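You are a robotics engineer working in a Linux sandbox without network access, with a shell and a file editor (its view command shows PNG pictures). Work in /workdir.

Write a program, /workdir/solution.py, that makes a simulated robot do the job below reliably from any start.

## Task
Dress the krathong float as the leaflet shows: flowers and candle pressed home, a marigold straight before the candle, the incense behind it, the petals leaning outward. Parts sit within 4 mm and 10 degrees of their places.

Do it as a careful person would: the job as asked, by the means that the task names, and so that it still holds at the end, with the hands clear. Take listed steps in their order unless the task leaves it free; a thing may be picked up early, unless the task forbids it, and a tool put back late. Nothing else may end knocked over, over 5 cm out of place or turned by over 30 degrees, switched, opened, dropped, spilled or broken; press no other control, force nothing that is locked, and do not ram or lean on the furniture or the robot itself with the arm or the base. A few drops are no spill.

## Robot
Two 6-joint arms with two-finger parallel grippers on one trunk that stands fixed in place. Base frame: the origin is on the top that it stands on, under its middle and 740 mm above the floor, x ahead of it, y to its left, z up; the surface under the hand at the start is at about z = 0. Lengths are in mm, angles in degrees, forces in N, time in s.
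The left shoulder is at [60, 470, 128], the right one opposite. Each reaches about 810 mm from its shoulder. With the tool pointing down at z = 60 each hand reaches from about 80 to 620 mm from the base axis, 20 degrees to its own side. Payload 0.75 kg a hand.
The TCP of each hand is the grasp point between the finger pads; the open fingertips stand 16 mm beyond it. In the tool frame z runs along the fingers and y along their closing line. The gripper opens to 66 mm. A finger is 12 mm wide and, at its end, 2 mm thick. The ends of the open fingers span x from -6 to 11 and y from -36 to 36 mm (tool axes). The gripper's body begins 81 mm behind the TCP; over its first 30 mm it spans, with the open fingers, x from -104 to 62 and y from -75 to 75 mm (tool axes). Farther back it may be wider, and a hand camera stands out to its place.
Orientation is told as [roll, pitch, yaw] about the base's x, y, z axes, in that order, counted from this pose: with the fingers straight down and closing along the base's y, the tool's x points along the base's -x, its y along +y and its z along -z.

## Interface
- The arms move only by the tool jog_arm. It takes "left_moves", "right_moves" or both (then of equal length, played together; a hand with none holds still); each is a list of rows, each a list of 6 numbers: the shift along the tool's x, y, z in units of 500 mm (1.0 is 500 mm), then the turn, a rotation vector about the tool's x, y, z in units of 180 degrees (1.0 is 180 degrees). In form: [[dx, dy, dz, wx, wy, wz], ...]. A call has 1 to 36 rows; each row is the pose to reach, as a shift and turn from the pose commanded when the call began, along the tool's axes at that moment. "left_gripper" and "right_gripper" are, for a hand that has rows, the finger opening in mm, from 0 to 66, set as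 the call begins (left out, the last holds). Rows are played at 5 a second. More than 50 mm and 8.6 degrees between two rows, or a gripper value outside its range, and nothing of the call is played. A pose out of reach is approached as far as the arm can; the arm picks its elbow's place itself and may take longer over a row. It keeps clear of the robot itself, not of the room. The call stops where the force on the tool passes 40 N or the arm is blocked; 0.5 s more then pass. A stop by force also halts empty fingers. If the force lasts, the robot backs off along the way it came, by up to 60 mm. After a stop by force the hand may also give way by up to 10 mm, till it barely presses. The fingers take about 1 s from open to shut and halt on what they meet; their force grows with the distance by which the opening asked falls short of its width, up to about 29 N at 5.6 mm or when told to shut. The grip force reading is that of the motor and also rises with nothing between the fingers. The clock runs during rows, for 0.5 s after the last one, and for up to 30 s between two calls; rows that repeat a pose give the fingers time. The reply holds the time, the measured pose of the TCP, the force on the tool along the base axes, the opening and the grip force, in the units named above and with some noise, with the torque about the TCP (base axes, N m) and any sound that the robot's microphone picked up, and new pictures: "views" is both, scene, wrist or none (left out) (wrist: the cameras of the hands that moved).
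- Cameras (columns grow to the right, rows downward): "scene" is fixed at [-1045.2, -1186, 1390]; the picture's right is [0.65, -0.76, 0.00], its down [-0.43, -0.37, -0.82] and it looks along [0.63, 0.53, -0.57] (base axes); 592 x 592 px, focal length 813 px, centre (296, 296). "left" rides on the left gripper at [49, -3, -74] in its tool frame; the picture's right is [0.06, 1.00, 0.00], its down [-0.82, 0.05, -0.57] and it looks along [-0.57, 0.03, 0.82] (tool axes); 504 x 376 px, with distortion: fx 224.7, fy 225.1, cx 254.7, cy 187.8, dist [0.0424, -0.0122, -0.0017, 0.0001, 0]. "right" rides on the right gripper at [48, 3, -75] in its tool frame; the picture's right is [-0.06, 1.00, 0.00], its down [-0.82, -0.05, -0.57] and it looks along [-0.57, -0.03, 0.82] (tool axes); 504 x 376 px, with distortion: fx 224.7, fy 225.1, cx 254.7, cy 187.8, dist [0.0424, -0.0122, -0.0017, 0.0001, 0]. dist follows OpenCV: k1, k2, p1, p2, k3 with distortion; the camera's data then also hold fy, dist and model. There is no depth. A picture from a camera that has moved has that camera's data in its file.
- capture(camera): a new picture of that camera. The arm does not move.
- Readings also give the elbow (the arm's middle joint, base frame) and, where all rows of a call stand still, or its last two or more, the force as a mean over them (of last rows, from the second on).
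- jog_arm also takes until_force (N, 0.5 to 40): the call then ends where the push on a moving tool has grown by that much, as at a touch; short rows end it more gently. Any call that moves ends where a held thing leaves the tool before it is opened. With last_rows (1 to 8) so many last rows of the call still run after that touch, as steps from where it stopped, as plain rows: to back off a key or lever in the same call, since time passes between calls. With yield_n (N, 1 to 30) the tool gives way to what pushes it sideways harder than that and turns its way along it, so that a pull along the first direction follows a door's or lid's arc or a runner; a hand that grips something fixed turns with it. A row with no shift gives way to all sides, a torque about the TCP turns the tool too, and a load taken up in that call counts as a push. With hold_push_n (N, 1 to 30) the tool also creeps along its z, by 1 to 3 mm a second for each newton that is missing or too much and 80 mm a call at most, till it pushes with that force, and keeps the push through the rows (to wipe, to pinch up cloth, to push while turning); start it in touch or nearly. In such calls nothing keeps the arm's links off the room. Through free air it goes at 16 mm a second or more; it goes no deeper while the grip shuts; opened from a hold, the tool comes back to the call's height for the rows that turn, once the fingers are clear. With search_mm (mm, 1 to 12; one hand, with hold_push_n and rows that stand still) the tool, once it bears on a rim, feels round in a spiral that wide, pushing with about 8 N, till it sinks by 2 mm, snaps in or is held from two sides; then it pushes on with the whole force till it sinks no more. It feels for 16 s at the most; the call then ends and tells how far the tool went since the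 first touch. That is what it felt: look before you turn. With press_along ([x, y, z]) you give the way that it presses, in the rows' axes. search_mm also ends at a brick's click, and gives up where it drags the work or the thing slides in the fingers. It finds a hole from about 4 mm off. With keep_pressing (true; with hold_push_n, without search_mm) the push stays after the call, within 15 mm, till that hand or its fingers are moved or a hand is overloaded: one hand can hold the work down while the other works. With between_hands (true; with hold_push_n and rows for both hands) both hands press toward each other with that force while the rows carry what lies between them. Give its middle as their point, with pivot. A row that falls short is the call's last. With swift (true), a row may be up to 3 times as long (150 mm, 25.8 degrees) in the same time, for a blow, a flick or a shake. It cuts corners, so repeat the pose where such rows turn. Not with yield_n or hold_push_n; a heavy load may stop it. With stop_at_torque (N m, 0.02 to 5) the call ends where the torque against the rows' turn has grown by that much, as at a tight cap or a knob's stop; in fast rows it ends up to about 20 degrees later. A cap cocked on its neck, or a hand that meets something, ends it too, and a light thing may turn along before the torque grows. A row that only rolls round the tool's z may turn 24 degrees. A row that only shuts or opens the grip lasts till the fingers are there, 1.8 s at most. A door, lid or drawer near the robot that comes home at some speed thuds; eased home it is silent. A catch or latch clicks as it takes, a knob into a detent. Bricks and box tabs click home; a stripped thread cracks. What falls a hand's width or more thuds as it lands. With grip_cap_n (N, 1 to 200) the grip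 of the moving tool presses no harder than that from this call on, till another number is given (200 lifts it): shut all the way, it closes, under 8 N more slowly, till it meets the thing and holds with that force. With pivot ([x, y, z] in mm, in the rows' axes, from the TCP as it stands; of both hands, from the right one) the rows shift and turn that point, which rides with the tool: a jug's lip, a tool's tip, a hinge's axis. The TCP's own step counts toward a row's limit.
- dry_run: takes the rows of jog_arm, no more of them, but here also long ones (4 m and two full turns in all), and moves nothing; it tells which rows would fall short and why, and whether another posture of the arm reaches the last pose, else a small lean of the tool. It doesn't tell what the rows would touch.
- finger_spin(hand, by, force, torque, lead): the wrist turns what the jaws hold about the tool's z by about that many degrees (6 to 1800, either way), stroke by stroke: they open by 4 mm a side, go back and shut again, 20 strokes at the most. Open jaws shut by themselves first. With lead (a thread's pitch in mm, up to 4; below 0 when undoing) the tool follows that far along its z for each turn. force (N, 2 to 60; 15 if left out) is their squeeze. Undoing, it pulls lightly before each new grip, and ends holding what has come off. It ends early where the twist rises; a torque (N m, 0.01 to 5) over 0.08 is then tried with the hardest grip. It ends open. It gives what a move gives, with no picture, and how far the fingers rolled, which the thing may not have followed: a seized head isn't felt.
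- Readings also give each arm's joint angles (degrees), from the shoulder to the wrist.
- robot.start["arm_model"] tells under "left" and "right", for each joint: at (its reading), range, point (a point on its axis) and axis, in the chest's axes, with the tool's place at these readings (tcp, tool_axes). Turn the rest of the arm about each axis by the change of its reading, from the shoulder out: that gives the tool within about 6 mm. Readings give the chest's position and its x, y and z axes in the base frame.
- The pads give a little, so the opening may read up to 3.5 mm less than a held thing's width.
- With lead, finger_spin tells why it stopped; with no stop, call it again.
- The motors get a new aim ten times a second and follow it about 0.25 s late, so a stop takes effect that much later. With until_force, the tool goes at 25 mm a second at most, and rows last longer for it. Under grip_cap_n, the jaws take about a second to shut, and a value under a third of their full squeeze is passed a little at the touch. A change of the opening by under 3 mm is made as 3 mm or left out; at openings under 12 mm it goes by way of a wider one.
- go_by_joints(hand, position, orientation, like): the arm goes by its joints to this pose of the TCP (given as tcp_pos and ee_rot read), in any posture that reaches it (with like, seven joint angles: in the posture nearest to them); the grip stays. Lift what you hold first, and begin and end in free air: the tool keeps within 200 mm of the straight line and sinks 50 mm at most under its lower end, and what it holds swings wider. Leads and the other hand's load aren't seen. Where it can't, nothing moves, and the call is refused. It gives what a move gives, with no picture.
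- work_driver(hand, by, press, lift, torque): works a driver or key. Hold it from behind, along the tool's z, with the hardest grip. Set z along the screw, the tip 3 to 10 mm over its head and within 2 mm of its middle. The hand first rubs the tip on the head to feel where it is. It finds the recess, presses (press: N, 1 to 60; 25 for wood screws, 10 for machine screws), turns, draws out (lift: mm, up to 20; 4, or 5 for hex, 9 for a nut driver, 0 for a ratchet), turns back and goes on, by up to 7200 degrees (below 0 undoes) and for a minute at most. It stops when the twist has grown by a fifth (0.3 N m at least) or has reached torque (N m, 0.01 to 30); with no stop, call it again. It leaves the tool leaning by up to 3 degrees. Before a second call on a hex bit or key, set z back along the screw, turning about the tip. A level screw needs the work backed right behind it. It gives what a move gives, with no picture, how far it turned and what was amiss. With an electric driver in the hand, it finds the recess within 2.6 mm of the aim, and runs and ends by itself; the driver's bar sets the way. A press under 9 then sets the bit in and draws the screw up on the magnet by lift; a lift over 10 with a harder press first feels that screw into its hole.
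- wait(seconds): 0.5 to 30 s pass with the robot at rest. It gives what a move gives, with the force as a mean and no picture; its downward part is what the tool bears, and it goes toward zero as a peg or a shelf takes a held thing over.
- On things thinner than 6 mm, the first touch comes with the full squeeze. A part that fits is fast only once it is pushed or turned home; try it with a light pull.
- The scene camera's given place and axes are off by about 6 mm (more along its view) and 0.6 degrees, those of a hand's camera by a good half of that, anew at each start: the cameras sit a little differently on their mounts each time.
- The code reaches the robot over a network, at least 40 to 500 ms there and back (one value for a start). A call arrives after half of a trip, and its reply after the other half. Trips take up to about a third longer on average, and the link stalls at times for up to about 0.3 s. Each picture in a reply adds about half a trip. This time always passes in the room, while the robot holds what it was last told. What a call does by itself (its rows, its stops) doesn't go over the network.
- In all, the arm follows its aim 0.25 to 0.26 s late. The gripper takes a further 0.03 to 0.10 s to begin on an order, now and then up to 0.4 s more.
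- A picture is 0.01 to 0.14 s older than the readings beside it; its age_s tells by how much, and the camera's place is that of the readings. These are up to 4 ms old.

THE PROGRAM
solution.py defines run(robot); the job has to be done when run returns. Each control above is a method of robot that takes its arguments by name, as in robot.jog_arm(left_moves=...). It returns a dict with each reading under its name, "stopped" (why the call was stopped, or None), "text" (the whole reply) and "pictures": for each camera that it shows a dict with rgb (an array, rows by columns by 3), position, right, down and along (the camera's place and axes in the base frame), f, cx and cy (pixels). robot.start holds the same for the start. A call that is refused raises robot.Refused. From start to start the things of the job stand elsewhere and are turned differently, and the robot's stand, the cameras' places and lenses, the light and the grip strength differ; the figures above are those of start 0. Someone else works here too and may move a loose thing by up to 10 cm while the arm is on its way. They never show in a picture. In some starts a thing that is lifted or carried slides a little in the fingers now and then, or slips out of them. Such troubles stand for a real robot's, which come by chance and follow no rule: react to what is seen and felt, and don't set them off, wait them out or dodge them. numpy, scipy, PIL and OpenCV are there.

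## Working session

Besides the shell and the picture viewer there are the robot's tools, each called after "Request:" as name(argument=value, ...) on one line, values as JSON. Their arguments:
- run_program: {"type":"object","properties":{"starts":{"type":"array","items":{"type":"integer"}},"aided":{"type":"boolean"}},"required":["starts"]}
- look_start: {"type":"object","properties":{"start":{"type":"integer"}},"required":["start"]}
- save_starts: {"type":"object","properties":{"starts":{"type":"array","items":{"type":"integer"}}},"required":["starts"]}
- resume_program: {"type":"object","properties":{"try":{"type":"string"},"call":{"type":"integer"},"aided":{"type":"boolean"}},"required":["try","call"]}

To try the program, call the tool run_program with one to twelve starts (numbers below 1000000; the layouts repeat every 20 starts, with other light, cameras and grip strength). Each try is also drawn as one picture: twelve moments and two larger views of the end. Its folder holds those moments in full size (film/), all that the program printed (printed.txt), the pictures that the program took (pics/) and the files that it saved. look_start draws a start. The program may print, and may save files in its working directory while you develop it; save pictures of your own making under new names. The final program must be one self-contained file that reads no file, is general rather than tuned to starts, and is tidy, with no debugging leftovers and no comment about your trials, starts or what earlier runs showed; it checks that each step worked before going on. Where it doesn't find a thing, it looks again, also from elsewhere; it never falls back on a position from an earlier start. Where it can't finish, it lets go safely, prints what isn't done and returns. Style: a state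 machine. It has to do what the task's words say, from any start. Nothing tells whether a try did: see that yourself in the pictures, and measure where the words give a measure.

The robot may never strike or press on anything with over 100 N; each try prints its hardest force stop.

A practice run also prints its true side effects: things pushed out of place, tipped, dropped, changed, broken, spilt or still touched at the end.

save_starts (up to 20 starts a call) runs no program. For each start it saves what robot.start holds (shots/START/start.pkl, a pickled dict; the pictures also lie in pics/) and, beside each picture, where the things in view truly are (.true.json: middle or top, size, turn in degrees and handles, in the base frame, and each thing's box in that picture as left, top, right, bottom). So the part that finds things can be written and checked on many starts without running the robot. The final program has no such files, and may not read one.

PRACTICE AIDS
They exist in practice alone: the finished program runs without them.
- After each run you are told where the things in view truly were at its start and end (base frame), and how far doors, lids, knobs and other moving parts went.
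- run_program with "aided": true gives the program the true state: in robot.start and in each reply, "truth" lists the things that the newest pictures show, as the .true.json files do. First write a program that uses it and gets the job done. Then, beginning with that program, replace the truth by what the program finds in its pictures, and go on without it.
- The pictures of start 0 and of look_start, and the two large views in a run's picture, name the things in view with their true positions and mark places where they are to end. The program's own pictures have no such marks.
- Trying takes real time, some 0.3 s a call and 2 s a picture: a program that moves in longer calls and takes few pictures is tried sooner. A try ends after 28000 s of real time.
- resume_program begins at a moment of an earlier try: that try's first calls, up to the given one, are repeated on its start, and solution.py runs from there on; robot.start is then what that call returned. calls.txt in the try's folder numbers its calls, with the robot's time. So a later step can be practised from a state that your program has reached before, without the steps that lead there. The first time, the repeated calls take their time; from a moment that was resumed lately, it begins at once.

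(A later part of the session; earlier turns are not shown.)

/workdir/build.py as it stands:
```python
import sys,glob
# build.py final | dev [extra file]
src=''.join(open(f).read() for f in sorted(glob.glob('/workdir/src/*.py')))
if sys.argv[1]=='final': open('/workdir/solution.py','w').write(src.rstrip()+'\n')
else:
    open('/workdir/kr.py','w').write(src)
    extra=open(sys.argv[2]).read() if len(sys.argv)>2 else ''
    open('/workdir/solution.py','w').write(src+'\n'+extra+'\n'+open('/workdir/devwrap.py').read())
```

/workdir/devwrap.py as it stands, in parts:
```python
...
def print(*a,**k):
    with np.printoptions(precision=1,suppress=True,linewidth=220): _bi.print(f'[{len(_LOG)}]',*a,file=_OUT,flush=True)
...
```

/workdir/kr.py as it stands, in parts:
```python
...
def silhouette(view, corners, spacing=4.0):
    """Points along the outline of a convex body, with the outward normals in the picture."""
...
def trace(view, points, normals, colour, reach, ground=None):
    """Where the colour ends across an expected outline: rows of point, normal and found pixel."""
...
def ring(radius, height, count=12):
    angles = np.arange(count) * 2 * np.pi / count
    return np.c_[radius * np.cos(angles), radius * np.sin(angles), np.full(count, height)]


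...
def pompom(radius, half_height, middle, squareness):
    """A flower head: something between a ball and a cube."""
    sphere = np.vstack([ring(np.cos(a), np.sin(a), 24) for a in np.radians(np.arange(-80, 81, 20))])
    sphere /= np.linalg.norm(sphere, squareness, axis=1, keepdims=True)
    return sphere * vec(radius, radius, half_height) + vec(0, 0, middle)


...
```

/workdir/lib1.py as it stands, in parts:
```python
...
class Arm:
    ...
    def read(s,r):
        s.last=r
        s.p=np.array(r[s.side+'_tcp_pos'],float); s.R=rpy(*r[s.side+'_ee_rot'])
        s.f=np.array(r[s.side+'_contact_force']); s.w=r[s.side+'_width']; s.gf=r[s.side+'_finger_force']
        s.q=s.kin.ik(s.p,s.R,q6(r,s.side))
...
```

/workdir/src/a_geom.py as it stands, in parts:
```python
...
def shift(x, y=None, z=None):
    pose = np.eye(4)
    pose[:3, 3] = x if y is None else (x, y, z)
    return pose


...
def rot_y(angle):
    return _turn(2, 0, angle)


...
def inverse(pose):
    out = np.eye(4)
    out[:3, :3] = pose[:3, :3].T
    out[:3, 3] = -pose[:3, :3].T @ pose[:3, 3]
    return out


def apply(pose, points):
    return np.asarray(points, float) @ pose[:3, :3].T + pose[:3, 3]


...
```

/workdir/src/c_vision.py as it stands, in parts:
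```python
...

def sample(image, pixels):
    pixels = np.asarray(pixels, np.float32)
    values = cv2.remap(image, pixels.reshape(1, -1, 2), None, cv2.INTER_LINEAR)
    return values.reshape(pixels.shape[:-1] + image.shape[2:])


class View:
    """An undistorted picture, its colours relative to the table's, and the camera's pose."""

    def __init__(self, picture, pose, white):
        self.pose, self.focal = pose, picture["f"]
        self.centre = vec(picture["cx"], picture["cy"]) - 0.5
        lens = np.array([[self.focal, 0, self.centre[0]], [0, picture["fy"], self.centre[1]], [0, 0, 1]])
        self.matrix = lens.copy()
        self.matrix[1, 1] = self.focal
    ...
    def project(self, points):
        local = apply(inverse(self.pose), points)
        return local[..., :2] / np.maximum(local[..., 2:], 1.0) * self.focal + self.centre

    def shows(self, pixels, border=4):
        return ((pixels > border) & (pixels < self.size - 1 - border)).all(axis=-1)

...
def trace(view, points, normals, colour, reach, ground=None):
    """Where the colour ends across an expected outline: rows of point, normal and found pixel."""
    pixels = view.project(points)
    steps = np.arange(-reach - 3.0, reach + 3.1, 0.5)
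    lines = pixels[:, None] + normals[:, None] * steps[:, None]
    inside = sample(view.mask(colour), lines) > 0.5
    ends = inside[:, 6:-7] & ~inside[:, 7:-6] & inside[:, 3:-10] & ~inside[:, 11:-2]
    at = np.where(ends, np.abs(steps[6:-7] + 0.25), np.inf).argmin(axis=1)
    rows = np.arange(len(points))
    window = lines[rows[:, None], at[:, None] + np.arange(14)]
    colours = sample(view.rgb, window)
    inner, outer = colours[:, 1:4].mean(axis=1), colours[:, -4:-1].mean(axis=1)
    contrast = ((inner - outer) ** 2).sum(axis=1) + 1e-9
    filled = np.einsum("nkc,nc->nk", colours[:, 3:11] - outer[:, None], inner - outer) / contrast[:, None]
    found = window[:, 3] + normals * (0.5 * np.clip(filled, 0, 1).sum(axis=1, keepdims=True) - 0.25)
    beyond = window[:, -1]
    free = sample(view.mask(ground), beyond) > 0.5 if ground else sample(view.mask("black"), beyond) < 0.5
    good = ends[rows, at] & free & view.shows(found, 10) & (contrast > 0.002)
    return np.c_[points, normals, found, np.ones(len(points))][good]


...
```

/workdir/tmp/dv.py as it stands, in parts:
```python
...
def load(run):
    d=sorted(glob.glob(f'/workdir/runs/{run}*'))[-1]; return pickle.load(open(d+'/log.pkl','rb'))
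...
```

```bash
cd /workdir && cat devwrap.py tmp/dv.py tmp/t2.py tmp/exp_data.py; ls runs | tail -30
```

```text
# ---- development recorder
import pickle as _pk, traceback as _tb, sys as _sys, builtins as _bi, time as _time
_OUT=open('notes.txt','w'); _LOG=[]
def print(*a,**k):
    with np.printoptions(precision=1,suppress=True,linewidth=220): _bi.print(f'[{len(_LOG)}]',*a,file=_OUT,flush=True)
class _Rec:
    def __init__(s,r):
        s.r=r; s.Refused=r.Refused; s.start=dict(r.start)
        if 'arm_model' not in s.start: s.start['arm_model']=_pk.load(open('/workdir/shots/10/start.pkl','rb'))['arm_model']
    def __getattr__(s,n):
        def f(**kw):
            r=getattr(s.r,n)(**kw); fr=_sys._getframe(1); names=[]
            while fr and len(names)<12: names.append(fr.f_code.co_name); fr=fr.f_back
            names=[x for x in names if x not in('send','follow','run','<module>','_run_code','_run_module_code','run_path','_run_module_as_main')]
            d=dict(r); d.update(call=n,kw=kw,tag='<'.join(names[:3]),cpu=_time.process_time()); _LOG.append(d); return r
        return f
_run=run
def run(robot):
    rec=_Rec(robot)
    try: _run(rec)
    except Exception: print(_tb.format_exc())
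    finally:
        _pk.dump(_LOG,open('log.pkl','wb')); _pk.dump(rec.start,open('start.pkl','wb'))
        _OUT.flush(); _bi.print(''.join(open('notes.txt').readlines()[-2:])[-160:])
import sys,pickle,glob,numpy as np
sys.path.insert(0,'/workdir')
from kr import *
np.set_printoptions(precision=1,suppress=True,linewidth=220)
def load(run):
    d=sorted(glob.glob(f'/workdir/runs/{run}*'))[-1]; return pickle.load(open(d+'/log.pkl','rb'))
def getview(r):
    p=list(r['pictures'].values())[0]; v=View(p,r['view'].copy(),r['white']); return v
def topdown(v,F,hx,hy,sc=2.5):
    a,b=np.meshgrid(np.arange(-hx,hx,1/sc),np.arange(hy,-hy,-1/sc)); X=apply(F,np.stack([a,b,0*a],-1))
    return np.clip(cv2.remap(v.raw,v.project(X).astype(np.float32),None,cv2.INTER_CUBIC),0,255).astype(np.uint8)[...,::-1].copy()
def show(v,pts=(),sc=2,col=(0,255,255),crop=None,gamma=1):
    im=cv2.resize((255*np.clip(v.raw/255,0,1)**gamma).astype(np.uint8)[...,::-1].copy(),None,fx=sc,fy=sc,interpolation=cv2.INTER_CUBIC)
    for P,c in pts:
        for p in np.reshape(P,(-1,2)):
            if np.abs(p).max()<5000: cv2.circle(im,tuple(np.round(((p+.5)*sc-.5)*16).astype(int).tolist()),12,c,-1,cv2.LINE_AA,4)
    im=im[::-1,::-1]
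    if crop: im=im[int(crop[1]*sc):int(crop[3]*sc),int(crop[0]*sc):int(crop[2]*sc)]
    return im.copy()
def montage(ims,cols,name='/workdir/tmp/a.jpg'):
    h=max(i.shape[0] for i in ims); w=max(i.shape[1] for i in ims)
    M=np.zeros((h*((len(ims)+cols-1)//cols),w*cols,3),np.uint8)
    for k,i in enumerate(ims): M[k//cols*h:k//cols*h+i.shape[0],k%cols*w:k%cols*w+i.shape[1]]=i
    cv2.imwrite(name,M); print(M.shape)
from dv import *
import kr
class FakeHand:
    def __init__(s,v): s.v=v; v.read=v.pose@inverse(shift(49,0,-74)@rot_y(-35)@rot_z(90)); v.doubt=vec(2,.7)
    def true(s,r): return r
    def level(s,v,pose):
        F=flat(pose[0,3],pose[1,3],heading(pose[:,0])); v.pose=F@inverse(pose)@v.pose; return F
data={k:[] for k in KINDS}; ims=[]
for run in('013_start19','014_start0','014_start30'):
    L=load(run)
    for tag,k in(('marig',0),('incense',1),('petal',2)):
        for r in L:
            if not r['tag'].startswith(tag): continue
            R=make_racks()[k]; v=getview(r); ok=R.track(FakeHand(v),v)
            print(run[4:],tag,ok and (R.pose[:2,3].round(1).tolist(),round(heading(R.pose[:,0]),1)),end=' | ')
            if ok:
                for p in R.parts: data[p.kind.name].append((v,p.pose))
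                if run=='014_start30': ims.append(show(v,[(v.project(silhouette(v,apply(p.pose,p.kind.body))[0]),(255,255,0)) for p in R.parts]+[(v.project(R.outline(v,R.pose)[0]),(0,0,255))],1.5,crop=(80,120,424,376)))
        print()
pickle.dump(data,open('partviews.pkl','wb')); montage(ims,3)
def viewpoint(hand,target,height,turn=0,lean=5,ahead=18):
    yaw=heading(target-hand.shoulder)+turn
    T=hand_pose(vec(0,0,height),yaw,lean); C=(T@hand.mount)[:3,3]
    at=C+rot_z(yaw)[:3,0]*(C[2]-target[2])*np.tan(np.radians(lean+ahead))
    return shift((target-at)*[1,1,0])@T
def run(robot):
    L,R=Hand(robot,'left'),Hand(robot,'right')
    def go(a,T,**kw):
        T=a.reading_for(T)
        if a.margin(T)<1: print('skip',T[:3,3],a.margin(T)); return False
        return a.follow(a.straight(a.read,T,45),**kw)
    def snap(a,T,tag=''):
        if go(a,T): v=a.look(); _LOG[-1]['tag']=tag; _LOG[-1]['view']=v.pose.copy(); _LOG[-1]['white']=a.white; return v
    truth={}
    def note(a):
        for t in a.reply.get('truth',[]): truth[t['name'],round(t['centre'][0]/30),round(t['centre'][1]/30)]=t
    def where(n): return np.array([t['centre'] for t in truth.values() if n in t['name']],float)
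    note(L)
    go(R,hand_pose(vec(250,-330,260),20))
    for a,targets,park in((L,[(330,330),(330,60)],hand_pose(vec(250,380,260),-20)),(R,[(330,-300),(330,-130),(300,40)],hand_pose(vec(250,-330,260),20))):
        vs=[]
        for t in targets: vs.append(snap(a,viewpoint(a,vec(*t,20),250,lean=5 if abs(t[1]-a.shoulder[1])<450 else 15),'over')); note(a)
        vs=[v for v in vs if v]; a.white=table_colour(vs)
        for v in vs: v.paint(a.white)
        S=Slice(); S.pose=next(S.candidates(vs)); print('slice guess',S.pose[:2,3],where('slice')); cal=[]; B=S.pose[:3,3]+[0,0,36]; S.pose=None
        for turn,lean,h in((0,25,175),(-55,15,175),(55,15,175),(0,0,165)):
            v=snap(a,viewpoint(a,B,h,turn,lean),'cal')
            if v is None: continue
            ok=S.track(a,v); print(ok,a.trim,S.pose is not None and (S.pose[:2,3],heading(S.pose[:,0])))
            if ok: cal.append(v); B=S.pose[:3,3]+[0,0,36]
        m=a.mount.copy(); a.find_fingers(vs+cal); print('mount',difference(a.mount,m)); a.calibrate(cal); print('offsets',a.offsets)
        v=snap(a,viewpoint(a,B,175,20,20),'check'); print(S.track(a,v),a.trim,S.pose[:2,3],heading(S.pose[:,0]),[(t['centre'],t['yaw']) for t in a.reply.get('truth',[])[:1]])
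        if a is L:
            P=where('petal'); c=P.mean(0); c[2]=26
            for h,turn,lean in((220,0,0),(160,-40,0),(160,40,0),(170,0,25)): snap(a,viewpoint(a,c,h,turn,lean),'petals'); note(a)
            yaw=np.median([t['yaw'] for t in truth.values() if 'petal' in t['name']]); p=P[np.argmin(P[:,0]+P[:,1]*.3)]
            for h in(150,115): snap(a,hand_pose(vec(*p[:2],h),yaw,0),'petal1')
            go(a,hand_pose(vec(*p[:2],200),yaw,0))
            snap(a,hand_pose(vec(200,160,200),-130,15),'pole')
        else:
            for n in('marig','incense'):
                P=where(n)
                if not len(P): continue
                c=P.mean(0); c[2]=26
                for h,turn,lean in((230,0,0),(185,-40,10),(185,-80,30)): snap(a,viewpoint(a,c,h,turn,lean),n); note(a)
        go(a,park)
002_start1
003_start1
004_start10
005_start10
006_start10
007_start10
008_start10
009_start10
010_start10
011_start1
011_start3
011_start6
011_start9
013_start19
014_start0
014_start30
```

View /workdir/start0/pics/000_scene.png

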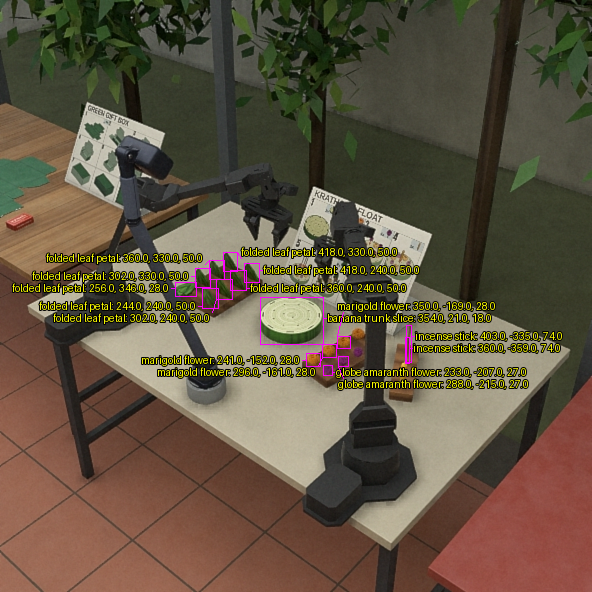

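```bash
cd /workdir && python - <<'E'
s=open('src/c_vision.py').read()
old=s[s.index('def sample(image'):s.index('class View:')]
new='''def sample(image, pixels):
    """The image's values at any array of pixel positions."""
    pixels = np.asarray(pixels, np.float32)
    count = pixels.size // 2
    grid = np.zeros((count // 64 + 1, 64, 2), np.float32)
    grid.reshape(-1, 2)[:count] = pixels.reshape(-1, 2)
    values = cv2.remap(image, grid, None, cv2.INTER_LINEAR).reshape((-1,) + image.shape[2:])
    return values[:count].reshape(pixels.shape[:-1] + image.shape[2:])


'''
s=s.replace(old,new)
s=s.replace('''    pixels = view.project(points)
    steps = np.arange(-reach''','''    shown = view.shows(view.project(points))
    points, normals, pixels = points[shown], normals[shown], view.project(points[shown])
    steps = np.arange(-reach''')
open('src/c_vision.py','w').write(s)
E
python build.py dev && cd tmp && python t2.py
```

```text
start19 marig ([301.7, -146.1], 0.0) | start19 marig ([303.7, -144.7], 0.2) | start19 marig ([305.1, -146.6], -0.4) | 
start19 incense ([368.9, -280.7], 16.2) | start19 incense ([372.4, -283.1], 15.6) | start19 incense ([370.4, -283.7], 15.0) | 
start19 petal ([347.8, 351.8], 22.7) | start19 petal ([348.3, 350.2], 22.6) | start19 petal ([348.0, 351.4], 22.7) | start19 petal ([348.5, 351.7], 24.5) | start19 petal ([348.8, 349.7], 22.5) | start19 petal ([348.4, 350.0], 22.8) | 
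start0 marig ([310.1, -180.6], -7.0) | start0 marig ([310.2, -179.8], -6.8) | start0 marig ([307.8, -178.8], -6.5) | 
start0 incense ([376.4, -337.5], 30.5) | start0 incense ([375.4, -337.0], 30.4) | start0 incense ([374.7, -334.7], 30.5) | 
start0 petal ([342.7, 288.7], 0.9) | start0 petal ([343.3, 289.1], 0.9) | start0 petal ([343.0, 289.6], 1.0) | start0 petal ([343.4, 288.5], 1.1) | start0 petal ([342.6, 290.6], 0.9) | start0 petal ([342.6, 291.2], 1.1) | 
start30 marig ([373.5, -194.6], 11.2) | start30 marig ([374.3, -195.4], 11.3) | start30 marig ([374.8, -195.7], 11.3) | 
start30 incense ([392.2, -362.9], 26.7) | start30 incense ([392.9, -363.9], 26.7) | start30 incense ([393.0, -363.8], 26.8) | 
start30 petal ([414.7, 219.9], -8.2) | start30 petal ([413.5, 219.3], -8.4) | start30 petal ([414.2, 219.9], -8.2) | start30 petal ([413.6, 219.6], -8.2) | start30 petal ([413.2, 219.8], -8.3) | start30 petal ([412.7, 220.0], -8.2) | 
(1536, 1548, 3)
```

View /workdir/tmp/a.jpg

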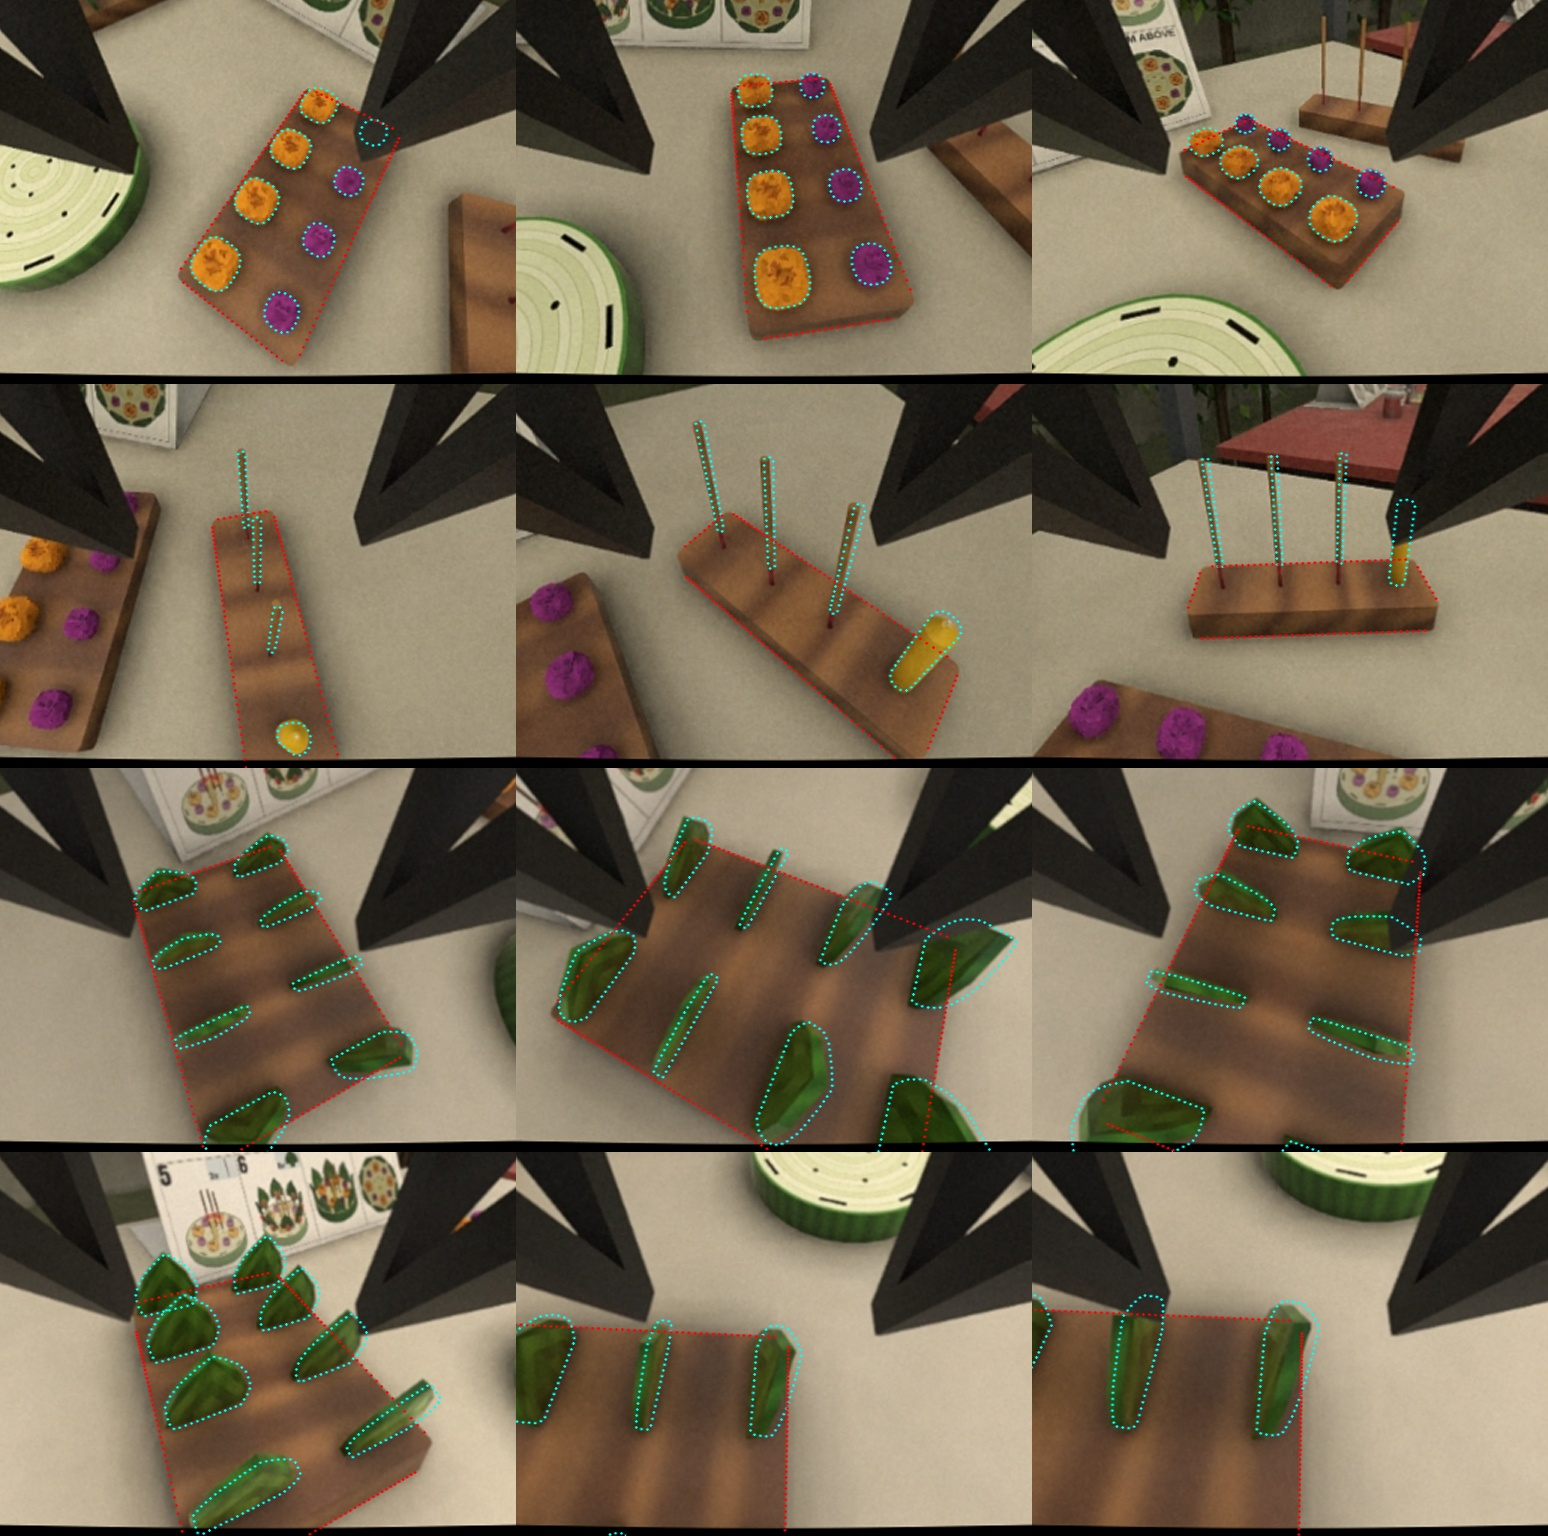

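```bash
cd /workdir/tmp && cat > t3.py <<'E'
from dv import *
data=pickle.load(open('partviews.pkl','rb'))
H=np.array([0,14,28,42,54,66.])
def petal(p):
    bend,x0,z0,th,top=p[:5]; w=p[5:10]
    hs=H*top/66; ws=np.r_[w,0.5]
    return apply(shift(x0,0,18+z0)@rot_y(bend),[[x,y*wi,z] for z,wi in zip(hs,ws) for x in(-th,th) for y in(-1,1)])
def fitshape(items,shape,p,colour,reach=5,show_=False):
    for it in range(3):
        rows=[]
        for v,P in items:
            B=apply(P,shape(p))
            if apply(inverse(v.pose),B)[:,2].min()<30: continue
            pts,n=silhouette(v,B,3); r=trace(v,pts,n,colour,reach if it==0 else 3)
            if len(r)>.5*len(pts): rows.append((v,P,r))
        def res(p):
            out=[]
            for v,P,r in rows:
                px=v.project(apply(P,shape(p))); out.append((r[:,5:7]*r[:,3:5]).sum(1)-(r[:,3:5]@px.T).max(1))
            return np.concatenate(out)
        s=least_squares(res,p,loss='soft_l1',f_scale=.7,diff_step=None,x_scale=1); p=s.x
        print(len(rows),np.round(p,2).tolist(),'rms',s.fun.std().round(2))
    return p
p=fitshape(data['petal'],petal,np.array([12,0,0,2.5,66,22,25,25,20,12.]),'green')
fitshape(data['marigold'],lambda p:pompom(*p),np.array([16,11,33,3.]),'orange')
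fitshape(data['amaranth'],lambda p:pompom(*p),np.array([11,10,32,2.5]),'purple')
fitshape(data['candle'],lambda p:np.vstack([ring(p[0],p[1],24),ring(p[0],p[2],24)]),np.array([6.5,21,96.]),'yellow')
fitshape(data['incense'],lambda p:np.vstack([ring(p[0],45,24),ring(p[0],p[1],24)]),np.array([2.3,140.]),'wood')
E
python t3.py; python - <<'E'
import pickle
T=pickle.load(open('/workdir/tmp/truth.pkl','rb'))
for s in (0,10): 
    seen=set()
    for t in T[s]:
        if t['name'] in seen and not(s==0 and 'petal' in t['name'] and t['centre'][2]<40): continue
        seen.add(t['name']); print({k:v for k,v in t.items() if k!='box'})
E
```

```text
14 [10.77, -0.82, 3.35, 2.39, 60.74, 16.46, 25.51, 22.68, 17.66, 10.21] rms 1.1
18 [11.13, -1.32, 3.65, 2.69, 61.06, 16.44, 25.84, 22.35, 16.97, 9.52] rms 0.92
18 [11.5, -1.57, 4.17, 2.69, 61.25, 18.7, 26.0, 22.3, 16.39, 8.97] rms 0.94
30 [15.94, 11.51, 32.41, 3.02] rms 0.7
31 [15.95, 11.53, 32.35, 3.04] rms 0.67
31 [15.94, 11.48, 32.35, 3.05] rms 0.66
27 [11.21, 11.12, 31.27, 2.67] rms 0.61
26 [11.24, 11.11, 31.19, 2.69] rms 0.58
27 [11.23, 11.1, 31.2, 2.7] rms 0.56
6 [6.9, 20.06, 89.65] rms 0.99
5 [6.95, 20.25, 89.93] rms 0.53
4 [6.92, 20.18, 90.03] rms 0.47
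19 [2.4, 139.67] rms 1.58
17 [2.44, 139.94] rms 1.31
17 [2.47, 140.0] rms 1.31
{'name': 'banana trunk slice', 'centre': [354.0, 21.0, 18.0], 'size': [178.0, 178.0, 36.0], 'yaw': -28.0, 'tilt': 0, 'foot_top_z': [0.0, 36.0]}
{'name': 'folded leaf petal', 'centre': [256.0, 346.0, 28.0], 'size': [52.0, 19.0, 84.0], 'yaw': 93.0, 'tilt': 79, 'foot_top_z': [11.0, 46.0]}
{'name': 'incense stick', 'centre': [360.0, -359.0, 74.0], 'size': [5.0, 5.0, 140.0], 'yaw': -61.0, 'tilt': 1, 'foot_top_z': [4.0, 144.0]}
{'name': 'marigold flower', 'centre': [241.0, -152.0, 28.0], 'size': [32.0, 32.0, 44.0], 'yaw': -98.0, 'tilt': 0, 'foot_top_z': [6.0, 50.0]}
{'name': 'globe amaranth flower', 'centre': [233.0, -207.0, 27.0], 'size': [22.0, 22.0, 42.0], 'yaw': -98.0, 'tilt': 0, 'foot_top_z': [6.0, 48.0]}
{'name': 'banana trunk slice', 'centre': [222.0, -13.0, 18.0], 'size': [178.0, 178.0, 36.0], 'yaw': 89.0, 'tilt': 0, 'foot_top_z': [0.0, 36.0]}
{'name': 'folded leaf petal', 'centre': [328.0, 276.0, 50.0], 'size': [52.0, 19.0, 84.0], 'yaw': -99.0, 'tilt': 3, 'foot_top_z': [8.0, 92.0]}
{'name': 'incense stick', 'centre': [368.0, -369.0, 74.0], 'size': [5.0, 5.0, 140.0], 'yaw': -63.0, 'tilt': 1, 'foot_top_z': [4.0, 144.0]}
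{'name': 'marigold flower', 'centre': [282.0, -180.0, 28.0], 'size': [32.0, 32.0, 44.0], 'yaw': -79.0, 'tilt': 0, 'foot_top_z': [6.0, 50.0]}
{'name': 'globe amaranth flower', 'centre': [293.0, -234.0, 27.0], 'size': [22.0, 22.0, 42.0], 'yaw': -79.0, 'tilt': 0, 'foot_top_z': [6.0, 48.0]}
```

```bash
cd /workdir && ls tmp/*.py | tr '\n' ' '; grep -l hold_push tmp/*.py *.py; python - <<'E'
import pickle,glob,numpy as np
np.set_printoptions(precision=1,suppress=True,linewidth=200)
for d in sorted(glob.glob('/workdir/runs/0*')):
    try: L=pickle.load(open(d+'/log.pkl','rb'))
    except Exception as e: continue
    for i,r in enumerate(L):
        kw=r.get('kw',{})
        if 'hold_push_n' in kw:
            s='left' if 'left_moves' in kw else 'right'
            print(d[-11:],i,s,{k:v for k,v in kw.items() if 'moves' not in k},len(kw[s+'_moves']),np.array(kw[s+'_moves'][-1][:3])*500,np.array(L[i-1].get(s+'_tcp_pos',[0])),np.array(r[s+'_tcp_pos']),np.array(r[s+'_ee_rot']),np.array(r[s+'_contact_force']),r['stopped'],[t['centre'] for t in r.get('truth',[]) if 'slice' in t['name']])
E
```

```text
tmp/an1.py tmp/an2.py tmp/an3.py tmp/an4.py tmp/an_survey.py tmp/an_survey2.py tmp/an_survey3.py tmp/an_survey4.py tmp/an_survey5.py tmp/cls.py tmp/dv.py tmp/exp_data.py tmp/exp_survey.py tmp/fing.py tmp/fing2.py tmp/fing3.py tmp/grip.py tmp/lm.py tmp/mm.py tmp/mont.py tmp/rackdim.py tmp/rect.py tmp/slot.py tmp/t1.py tmp/t2.py tmp/t3.py tmp/tr.py 
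```

```bash
cd /workdir && python - <<'E'
import pickle,glob,numpy as np
np.set_printoptions(precision=1,suppress=True,linewidth=200)
for d in sorted(glob.glob('/workdir/runs/0*'))[:11]:
    try: L=pickle.load(open(d+'/log.pkl','rb'))
    except Exception as e: print(d,'none'); continue
    print(d,len(L),list(L[0].keys())[-4:] if isinstance(L,list) and L else type(L))
E
grep -n "def " lib0.py lib1.py | head -40; tail -n 25 runs/009_start10/notes.txt | cut -c1-170
```

```text
/workdir/runs/002_start1 none
/workdir/runs/003_start1 12 ['chest position', 'chest axes', 'truth', 'pictures']
/workdir/runs/004_start10 122 ['chest position', 'chest axes', 'pictures', 'arm_model']
/workdir/runs/005_start10 54 ['cp', 'cR', 'qc', 'q']
/workdir/runs/006_start10 119 ['cp', 'cR', 'qc', 'q']
/workdir/runs/007_start10 79 ['cp', 'cR', 'qc', 'q']
/workdir/runs/008_start10 68 ['cp', 'cR', 'qc', 'q']
/workdir/runs/009_start10 14 ['cp', 'cR', 'qc', 'q']
/workdir/runs/010_start10 83 ['cp', 'cR', 'qc', 'q']
/workdir/runs/011_start1 74 ['call', 'kw', 'tag', 'cpu']
/workdir/runs/011_start3 77 ['call', 'kw', 'tag', 'cpu']
lib0.py:4:def rpy(r,p,y): return Rot.from_euler('xyz',[r,p,y],degrees=True).as_matrix()@R0
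lib0.py:5:def to_rpy(R): return Rot.from_matrix(R@R0).as_euler('xyz',degrees=True)
lib0.py:7:    def __init__(s,robot,side):
lib0.py:9:    def read(s,r):
lib0.py:13:    def rows(s,p,R,step=30,astep=7,hold=0):
lib0.py:18:    def go(s,p,R=None,step=30,hold=1,grip=None,tag='',**kw):
lib0.py:27:def Rx(a): return Rot.from_rotvec([a,0,0],degrees=True).as_matrix()
lib0.py:28:def Ry(a): return Rot.from_rotvec([0,a,0],degrees=True).as_matrix()
lib0.py:29:def Rz(a): return Rot.from_rotvec([0,0,a],degrees=True).as_matrix()
lib0.py:31:    def __init__(s,start,side):
lib0.py:38:    def fk(s,q,full=False):
lib0.py:47:    def jac(s,q):
lib0.py:50:    def ik(s,p,R,q):
lib0.py:57:def q6(r,side): return np.array(r[side+'_joint angles'])[[0,1,3,4,5,6]]
lib1.py:5:def say(*a):
lib1.py:8:    def __init__(s,robot,side):
lib1.py:13:    def read(s,r):
lib1.py:18:    def play(s,poses,grip=None,tag='',**kw):
lib1.py:25:    def note(s,r,tag):
lib1.py:29:    def go(s,p,R=None,step=25,hold=0,**kw):
lib1.py:49:    def settle(s,p,R,tol=0.6,n=5,**kw):
lib1.py:54:    def grip(s,w,n=1,**kw): return s.play([(s.cp,s.cR)]*n,grip=w,**kw)
lib1.py:55:    def push(s,d,n=1,**kw): return s.play([(s.cp+np.array(d)*k/n,s.cR) for k in range(1,n+1)],**kw)
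lib1.py:56:    def shot(s,tag=''):
lib1.py:58:def save(): pickle.dump(LOG,open('log.pkl','wb'))
lib1.py:59:def truepose(a,B,yaw):
lib1.py:63:def line(a,p,R=None,step=25,hold=0,**kw):
lib1.py:69:def approach(a,p,R,up=16,n=5,**kw):
lib1.py:73:def dither(a,p,R,amp=np.array([.5,1.3,.9,.4,.4,.6]),n=10,**kw):
lib1.py:77:def reach(a,p,R,fn=approach,tol=.5,n=4,**kw):
lib1.py:85:def thing(a,name,near):
1  l 3.2 p [299.4 250.4 199.4] [  0.1 -40.4 -90.1] c-p [ 0.6 -0.4  0.6] f [ 4.7 -2.8  0.1] w 65.9 0.0  
2  r 5.3 p [ 249.2 -100.8  205. ] [  0.1 -25.1  27. ] c-p [ 0.8  0.8 -5. ] f [0.9 0.8 2.4] w 65.9 0.0  
3  l 7.5 p [231.2 120.7 112.1] [  0.3 -35.3 -90.3] c-p [ 0.8 -3.7 -2.1] f [-1.5  4.1 -0.9] w 65.9 0.0  
4  r 10.8 p [ 318.7 -392.8  187.5] [  0.7 -25.   59.7] c-p [ 5.7 -1.2  2.5] f [-3.8  0.1 -1.8] w 40.0 0.1  
5  r 11.9 p [ 323.1 -393.5  163.4] [  0.2 -25.7  60.1] c-p [ 1.3 -0.5 -3.4] f [-0.1  0.2  2.5] w 40.0 0.1  
6  r 14.1 p [ 324.8 -390.7  118.3] [  0.2 -25.9  60.1] c-p [-0.4 -3.3 -3.3] f [0.3 0.8 2. ] w 40.0 0.0  
7  r 16.3 p [ 325.5 -394.1  113.8] [  0.3 -24.8  59.8] c-p [-1.5 -3.2 -2.1] f [0.5 0.5 2.8] w 40.0 0.1  
8  r 18.4 p [ 323.3 -394.6  116.1] [  0.1 -24.9  60.1] c-p [-0.4 -2.6 -3.2] f [0.  1.3 2.4] w 40.0 0.0  
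9  r 20.6 p [ 324.5 -394.3  114.2] [  0.1 -24.8  59.9] c-p [-0.5 -2.3 -2.4] f [-0.5  0.9  3.2] w 40.0 0.1  
  reached [ 0.1 -0.3 -0.8] 3
10  r 22.1 p [ 324.8 -394.3   85.4] [  0.1 -24.8  59.9] c-p [-0.8 -2.3 -3.6] f [0.5 0.1 2.8] w 40.0 0.1  
11 shut r 25.7 p [ 325.2 -395.    83.9] [ -0.  -24.7  59.8] c-p [-1.2 -1.6 -2.1] f [2.4 1.  0.7] w 12.7 19.4  
12  r 28.1 p [ 320.4 -394.6  121.6] [  1.1 -24.2  59.9] c-p [ 3.6 -2.   5.2] f [-1.   0.7 -3.3] w 12.7 19.5  
13  r 29.9 p [ 322.9 -393.9  228. ] [  1.2 -24.8  59.9] c-p [ 1.5 -0.1  7. ] f [-0.3  0.1 -1.7] w 12.7 19.4  
14  r 33.8 p [234.  -16.  233.2] [ -0.3 -24.7  65.5] c-p [1.  2.8 1.8] f [-2.4 -5.6 -3.3] w 12.7 19.4  
```

```bash
cd /workdir && grep -n -i -B3 -A6 "drag" runs/0{05,06,07,08,10}*/notes.txt | cut -c1-190 | head -40; grep -n -i "snap" runs/0{05,06}*/notes.txt | cut -c1-200 | head
```

```text
runs/008_start10/notes.txt-7-7  l 14.3 p [223.4 -11.6 121.2] [ -0.   -0.1 -65.2] c-p [-1.4 -1.4 -1.2] f [-2.   8.2 -2.2] w 30.0 0.1  
runs/008_start10/notes.txt-8-8  l 15.4 p [224.  -13.7  77. ] [  0.   -0.6 -65.1] c-p [-2.   0.7 -7. ] f [ 0.2 -0.6  1.5] w 30.0 0.2  
runs/008_start10/notes.txt-9-9 press l 17.5 p [224.  -13.9  52.7] [ -0.   -0.7 -65.1] c-p [-2.   0.9 -8.7] f [-0.4  0.1  8.1] w 30.0 0.1  
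runs/008_start10/notes.txt:10:10 drag l 18.9 p [222.4  -8.3  53.1] [ -0.1  -1.7 -65.1] c-p [-0.4  7.3 -9.1] f [  2.6 -10.8   8.2] w 30.0 0.2  
runs/008_start10/notes.txt-11-[221.0, -10.0, 18.0] 89.0
runs/008_start10/notes.txt:12:11 drag l 20.1 p [220.9   2.4  52.8] [ -0.2  -1.8 -65. ] c-p [ 1.1  8.6 -8.8] f [  2.6 -10.3   8. ] w 30.2 0.6  
runs/008_start10/notes.txt-13-[220.0, -4.0, 18.0] 88.0
runs/008_start10/notes.txt:14:12 drag l 21.5 p [220.   14.2  52.8] [ -0.2  -1.7 -65.1] c-p [ 2.   8.8 -8.8] f [ 1.2 -9.   6.4] w 30.2 0.8  
runs/008_start10/notes.txt-15-[219.0, 3.0, 18.0] 88.0
runs/008_start10/notes.txt:16:13 drag l 22.8 p [219.5  26.3  53. ] [ -0.2  -1.8 -65.2] c-p [ 2.5  8.7 -9. ] f [ 1.6 -9.1  7.4] w 30.2 0.5  
runs/008_start10/notes.txt-17-[219.0, 11.0, 18.0] 87.0
runs/008_start10/notes.txt-18-14 press l 24.1 p [219.5  26.7  52.9] [ -0.3  -2.1 -65.2] c-p [  2.5   8.3 -16.9] f [-1.4 -3.5 14.5] w 30.2 0.4  
runs/008_start10/notes.txt:19:15 drag l 25.4 p [219.9  32.9  53. ] [ -0.5  -3.1 -65.2] c-p [  2.1  14.1 -17. ] f [  1.3 -10.4  12. ] w 30.5 1.4  
runs/008_start10/notes.txt-20-[219.0, 17.0, 18.0] 87.0
runs/008_start10/notes.txt:21:16 drag l 26.8 p [220.3  45.8  53. ] [ -0.4  -3.1 -65.1] c-p [  1.7  13.2 -17. ] f [  1.9 -10.2  11.6] w 30.2 1.4  
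runs/008_start10/notes.txt-22-[219.0, 29.0, 18.0] 86.0
runs/008_start10/notes.txt:23:17 drag l 28.1 p [220.4  57.4  52.8] [ -0.4  -3.2 -65.2] c-p [  1.6  13.6 -16.8] f [ 1.1 -9.4 13.1] w 30.2 1.2  
runs/008_start10/notes.txt-24-[219.0, 40.0, 18.0] 86.0
runs/008_start10/notes.txt-25-18  l 29.8 p [223.1  74.2 128. ] [  0.2   1.1 -64.7] c-p [-1.1 -3.2  8. ] f [ 1.5  0.4 -3.5] w 65.9 0.1  
runs/008_start10/notes.txt-26-19  l 32.5 p [200.4 299.8 201.6] [  0.6 -40.3 -90.3] c-p [-0.4  0.2 -1.6] f [ 2.7 -1.3  1.9] w 65.9 0.0  
runs/008_start10/notes.txt-27-20  r 34.1 p [ 284.2 -182.5  114.7] [  0.1 -25.   10.8] c-p [-1.2  0.2 -4.7] f [ 0.8 -0.2  1.9] w 50.0 0.1  
runs/008_start10/notes.txt-28-21  r 36.3 p [ 283.7 -179.6   74.1] [  0.3 -25.3  11.2] c-p [-0.7 -2.7 -4.1] f [0.  0.6 2.9] w 50.0 0.1  
runs/008_start10/notes.txt-29-22  r 38.5 p [ 283.2 -181.8   70.1] [  0.2 -25.1  10.9] c-p [-0.9 -3.2 -4.2] f [0.6 1.  2.2] w 50.0 0.0  
```

```bash
cd /workdir && python - <<'E'
import pickle,glob,numpy as np
np.set_printoptions(precision=1,suppress=True,linewidth=200)
for d in sorted(glob.glob('/workdir/runs/0*'))[3:9]:
    L=pickle.load(open(d+'/log.pkl','rb'))
    for i,r in enumerate(L):
        if 'heard' in r.get('text',''):
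            print(d[-11:],i,[l for l in r['text'].split('\n') if 'heard' in l])
            if 'snap' in r['text'] and 'right_tcp_pos' in r:
                for k in L[i-7:i+2]:
                    if 'right_tcp_pos' in k: print('   ',np.array(k['right_tcp_pos']),np.array(k['cp'])-k['right_tcp_pos'],np.array(k['right_contact_force']),k['right_width'])
print(L[5]['text'][:900])
E
```

```text
008_start10 39 ['heard: snap']
    [215.9 -12.9  63.9] [ 0.3 -1.  -3.5] [-2.9  1.5  3.2] 30.0
    [215.9 -12.5  61.3] [ 0.3 -1.4 -5.9] [-1.2  0.   4.7] 30.8
    [216.7 -10.9  61.2] [ -0.5  -3.  -10.8] [-1.4 -1.5 10.1] 30.8
    [217.5  -9.2  61.2] [ -1.3  -4.7 -15.8] [-1.1 -3.5 14.9] 30.8
    [218.3  -7.3  60.9] [ -2.1  -6.6 -20.5] [-1.9 -5.9 18.4] 30.8
    [219.4  -5.1  60.8] [ -3.2  -8.8 -25.4] [-2.1 -5.7 18.9] 30.8
    [220.5  -2.7  60.3] [ -4.3 -11.2 -29.9] [-2.3 -7.4 24.6] 30.8
    [220.9  -0.9  59.3] [ -4.7 -13.  -33.9] [-4.  -8.5 26.8] 30.8
    [220.   -5.1  59.2] [ -3.8  -8.8 -13.8] [0.9 3.8 7.5] 30.8
008_start10 60 ['heard: snap']
    [178.7   4.   87.7] [ 0.1 -0.6 -3.7] [-0.4  0.1  1.7] 14.6
    [177.9   6.7  87.2] [ 0.6 -1.  -3.5] [-0.1  1.1  2.9] 14.6
    [178.6   6.5  87.9] [ 0.6 -1.2 -3.7] [-1.3  0.4  2.4] 14.6
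    [180.3   7.4  65.1] [-1.1 -2.1 -4.9] [0.3 1.6 2. ] 18.4
    [180.6   7.7  62.5] [-1.4 -2.4 -7.3] [-0.9 -3.1  6.4] 19.7
    [180.7   8.2  62.5] [ -1.5  -2.9 -12.3] [-1.7 -6.7 11.9] 19.7
    [181.2  10.5  61.2] [ -2.   -5.2 -16. ] [-1.9 -2.5 14.7] 19.7
    [181.5  12.   61. ] [ -2.3  -6.7 -20.8] [-0.3 -3.5 17.8] 19.7
clock: 14.2
left_tcp_pos: [231.4, 119.3, 112.3]
left_ee_rot: [0.5, -35.2, -90.2]
left_contact_force: [-2.0, 3.1, 0.2]
left_ft_torque: [0.0, 0.0, -0.03]
left_width: 65.9
left_finger_force: 0.0
left_joint angles: [54.1, -4.7, 0.0, 126.2, 36.4, 34.2, -62.1]
left_elbow: [80.0, 441.9, 432.1]
right_tcp_pos: [324.4, -391.0, 118.0]
right_ee_rot: [0.4, -25.6, 59.8]
right_contact_force: [0.3, 0.8, 3.0]
right_ft_torque: [-0.03, 0.11, -0.04]
right_width: 40.0
right_finger_force: 0.2
right_joint angles: [1.0, -20.1, 0.0, 136.2, 27.6, 53.7, -73.5]
right_elbow: [13.0, -471.0, 430.0]
right joints allow a turn about the tool's z of: [250.0, -100.0]
chest position: [0.2, 0.0, 128.0]
chest axes: [[1.0, 0.0, 0.0], [0.0, 1.0, 0.0], [0.0, 0.0, 1.0]]
```

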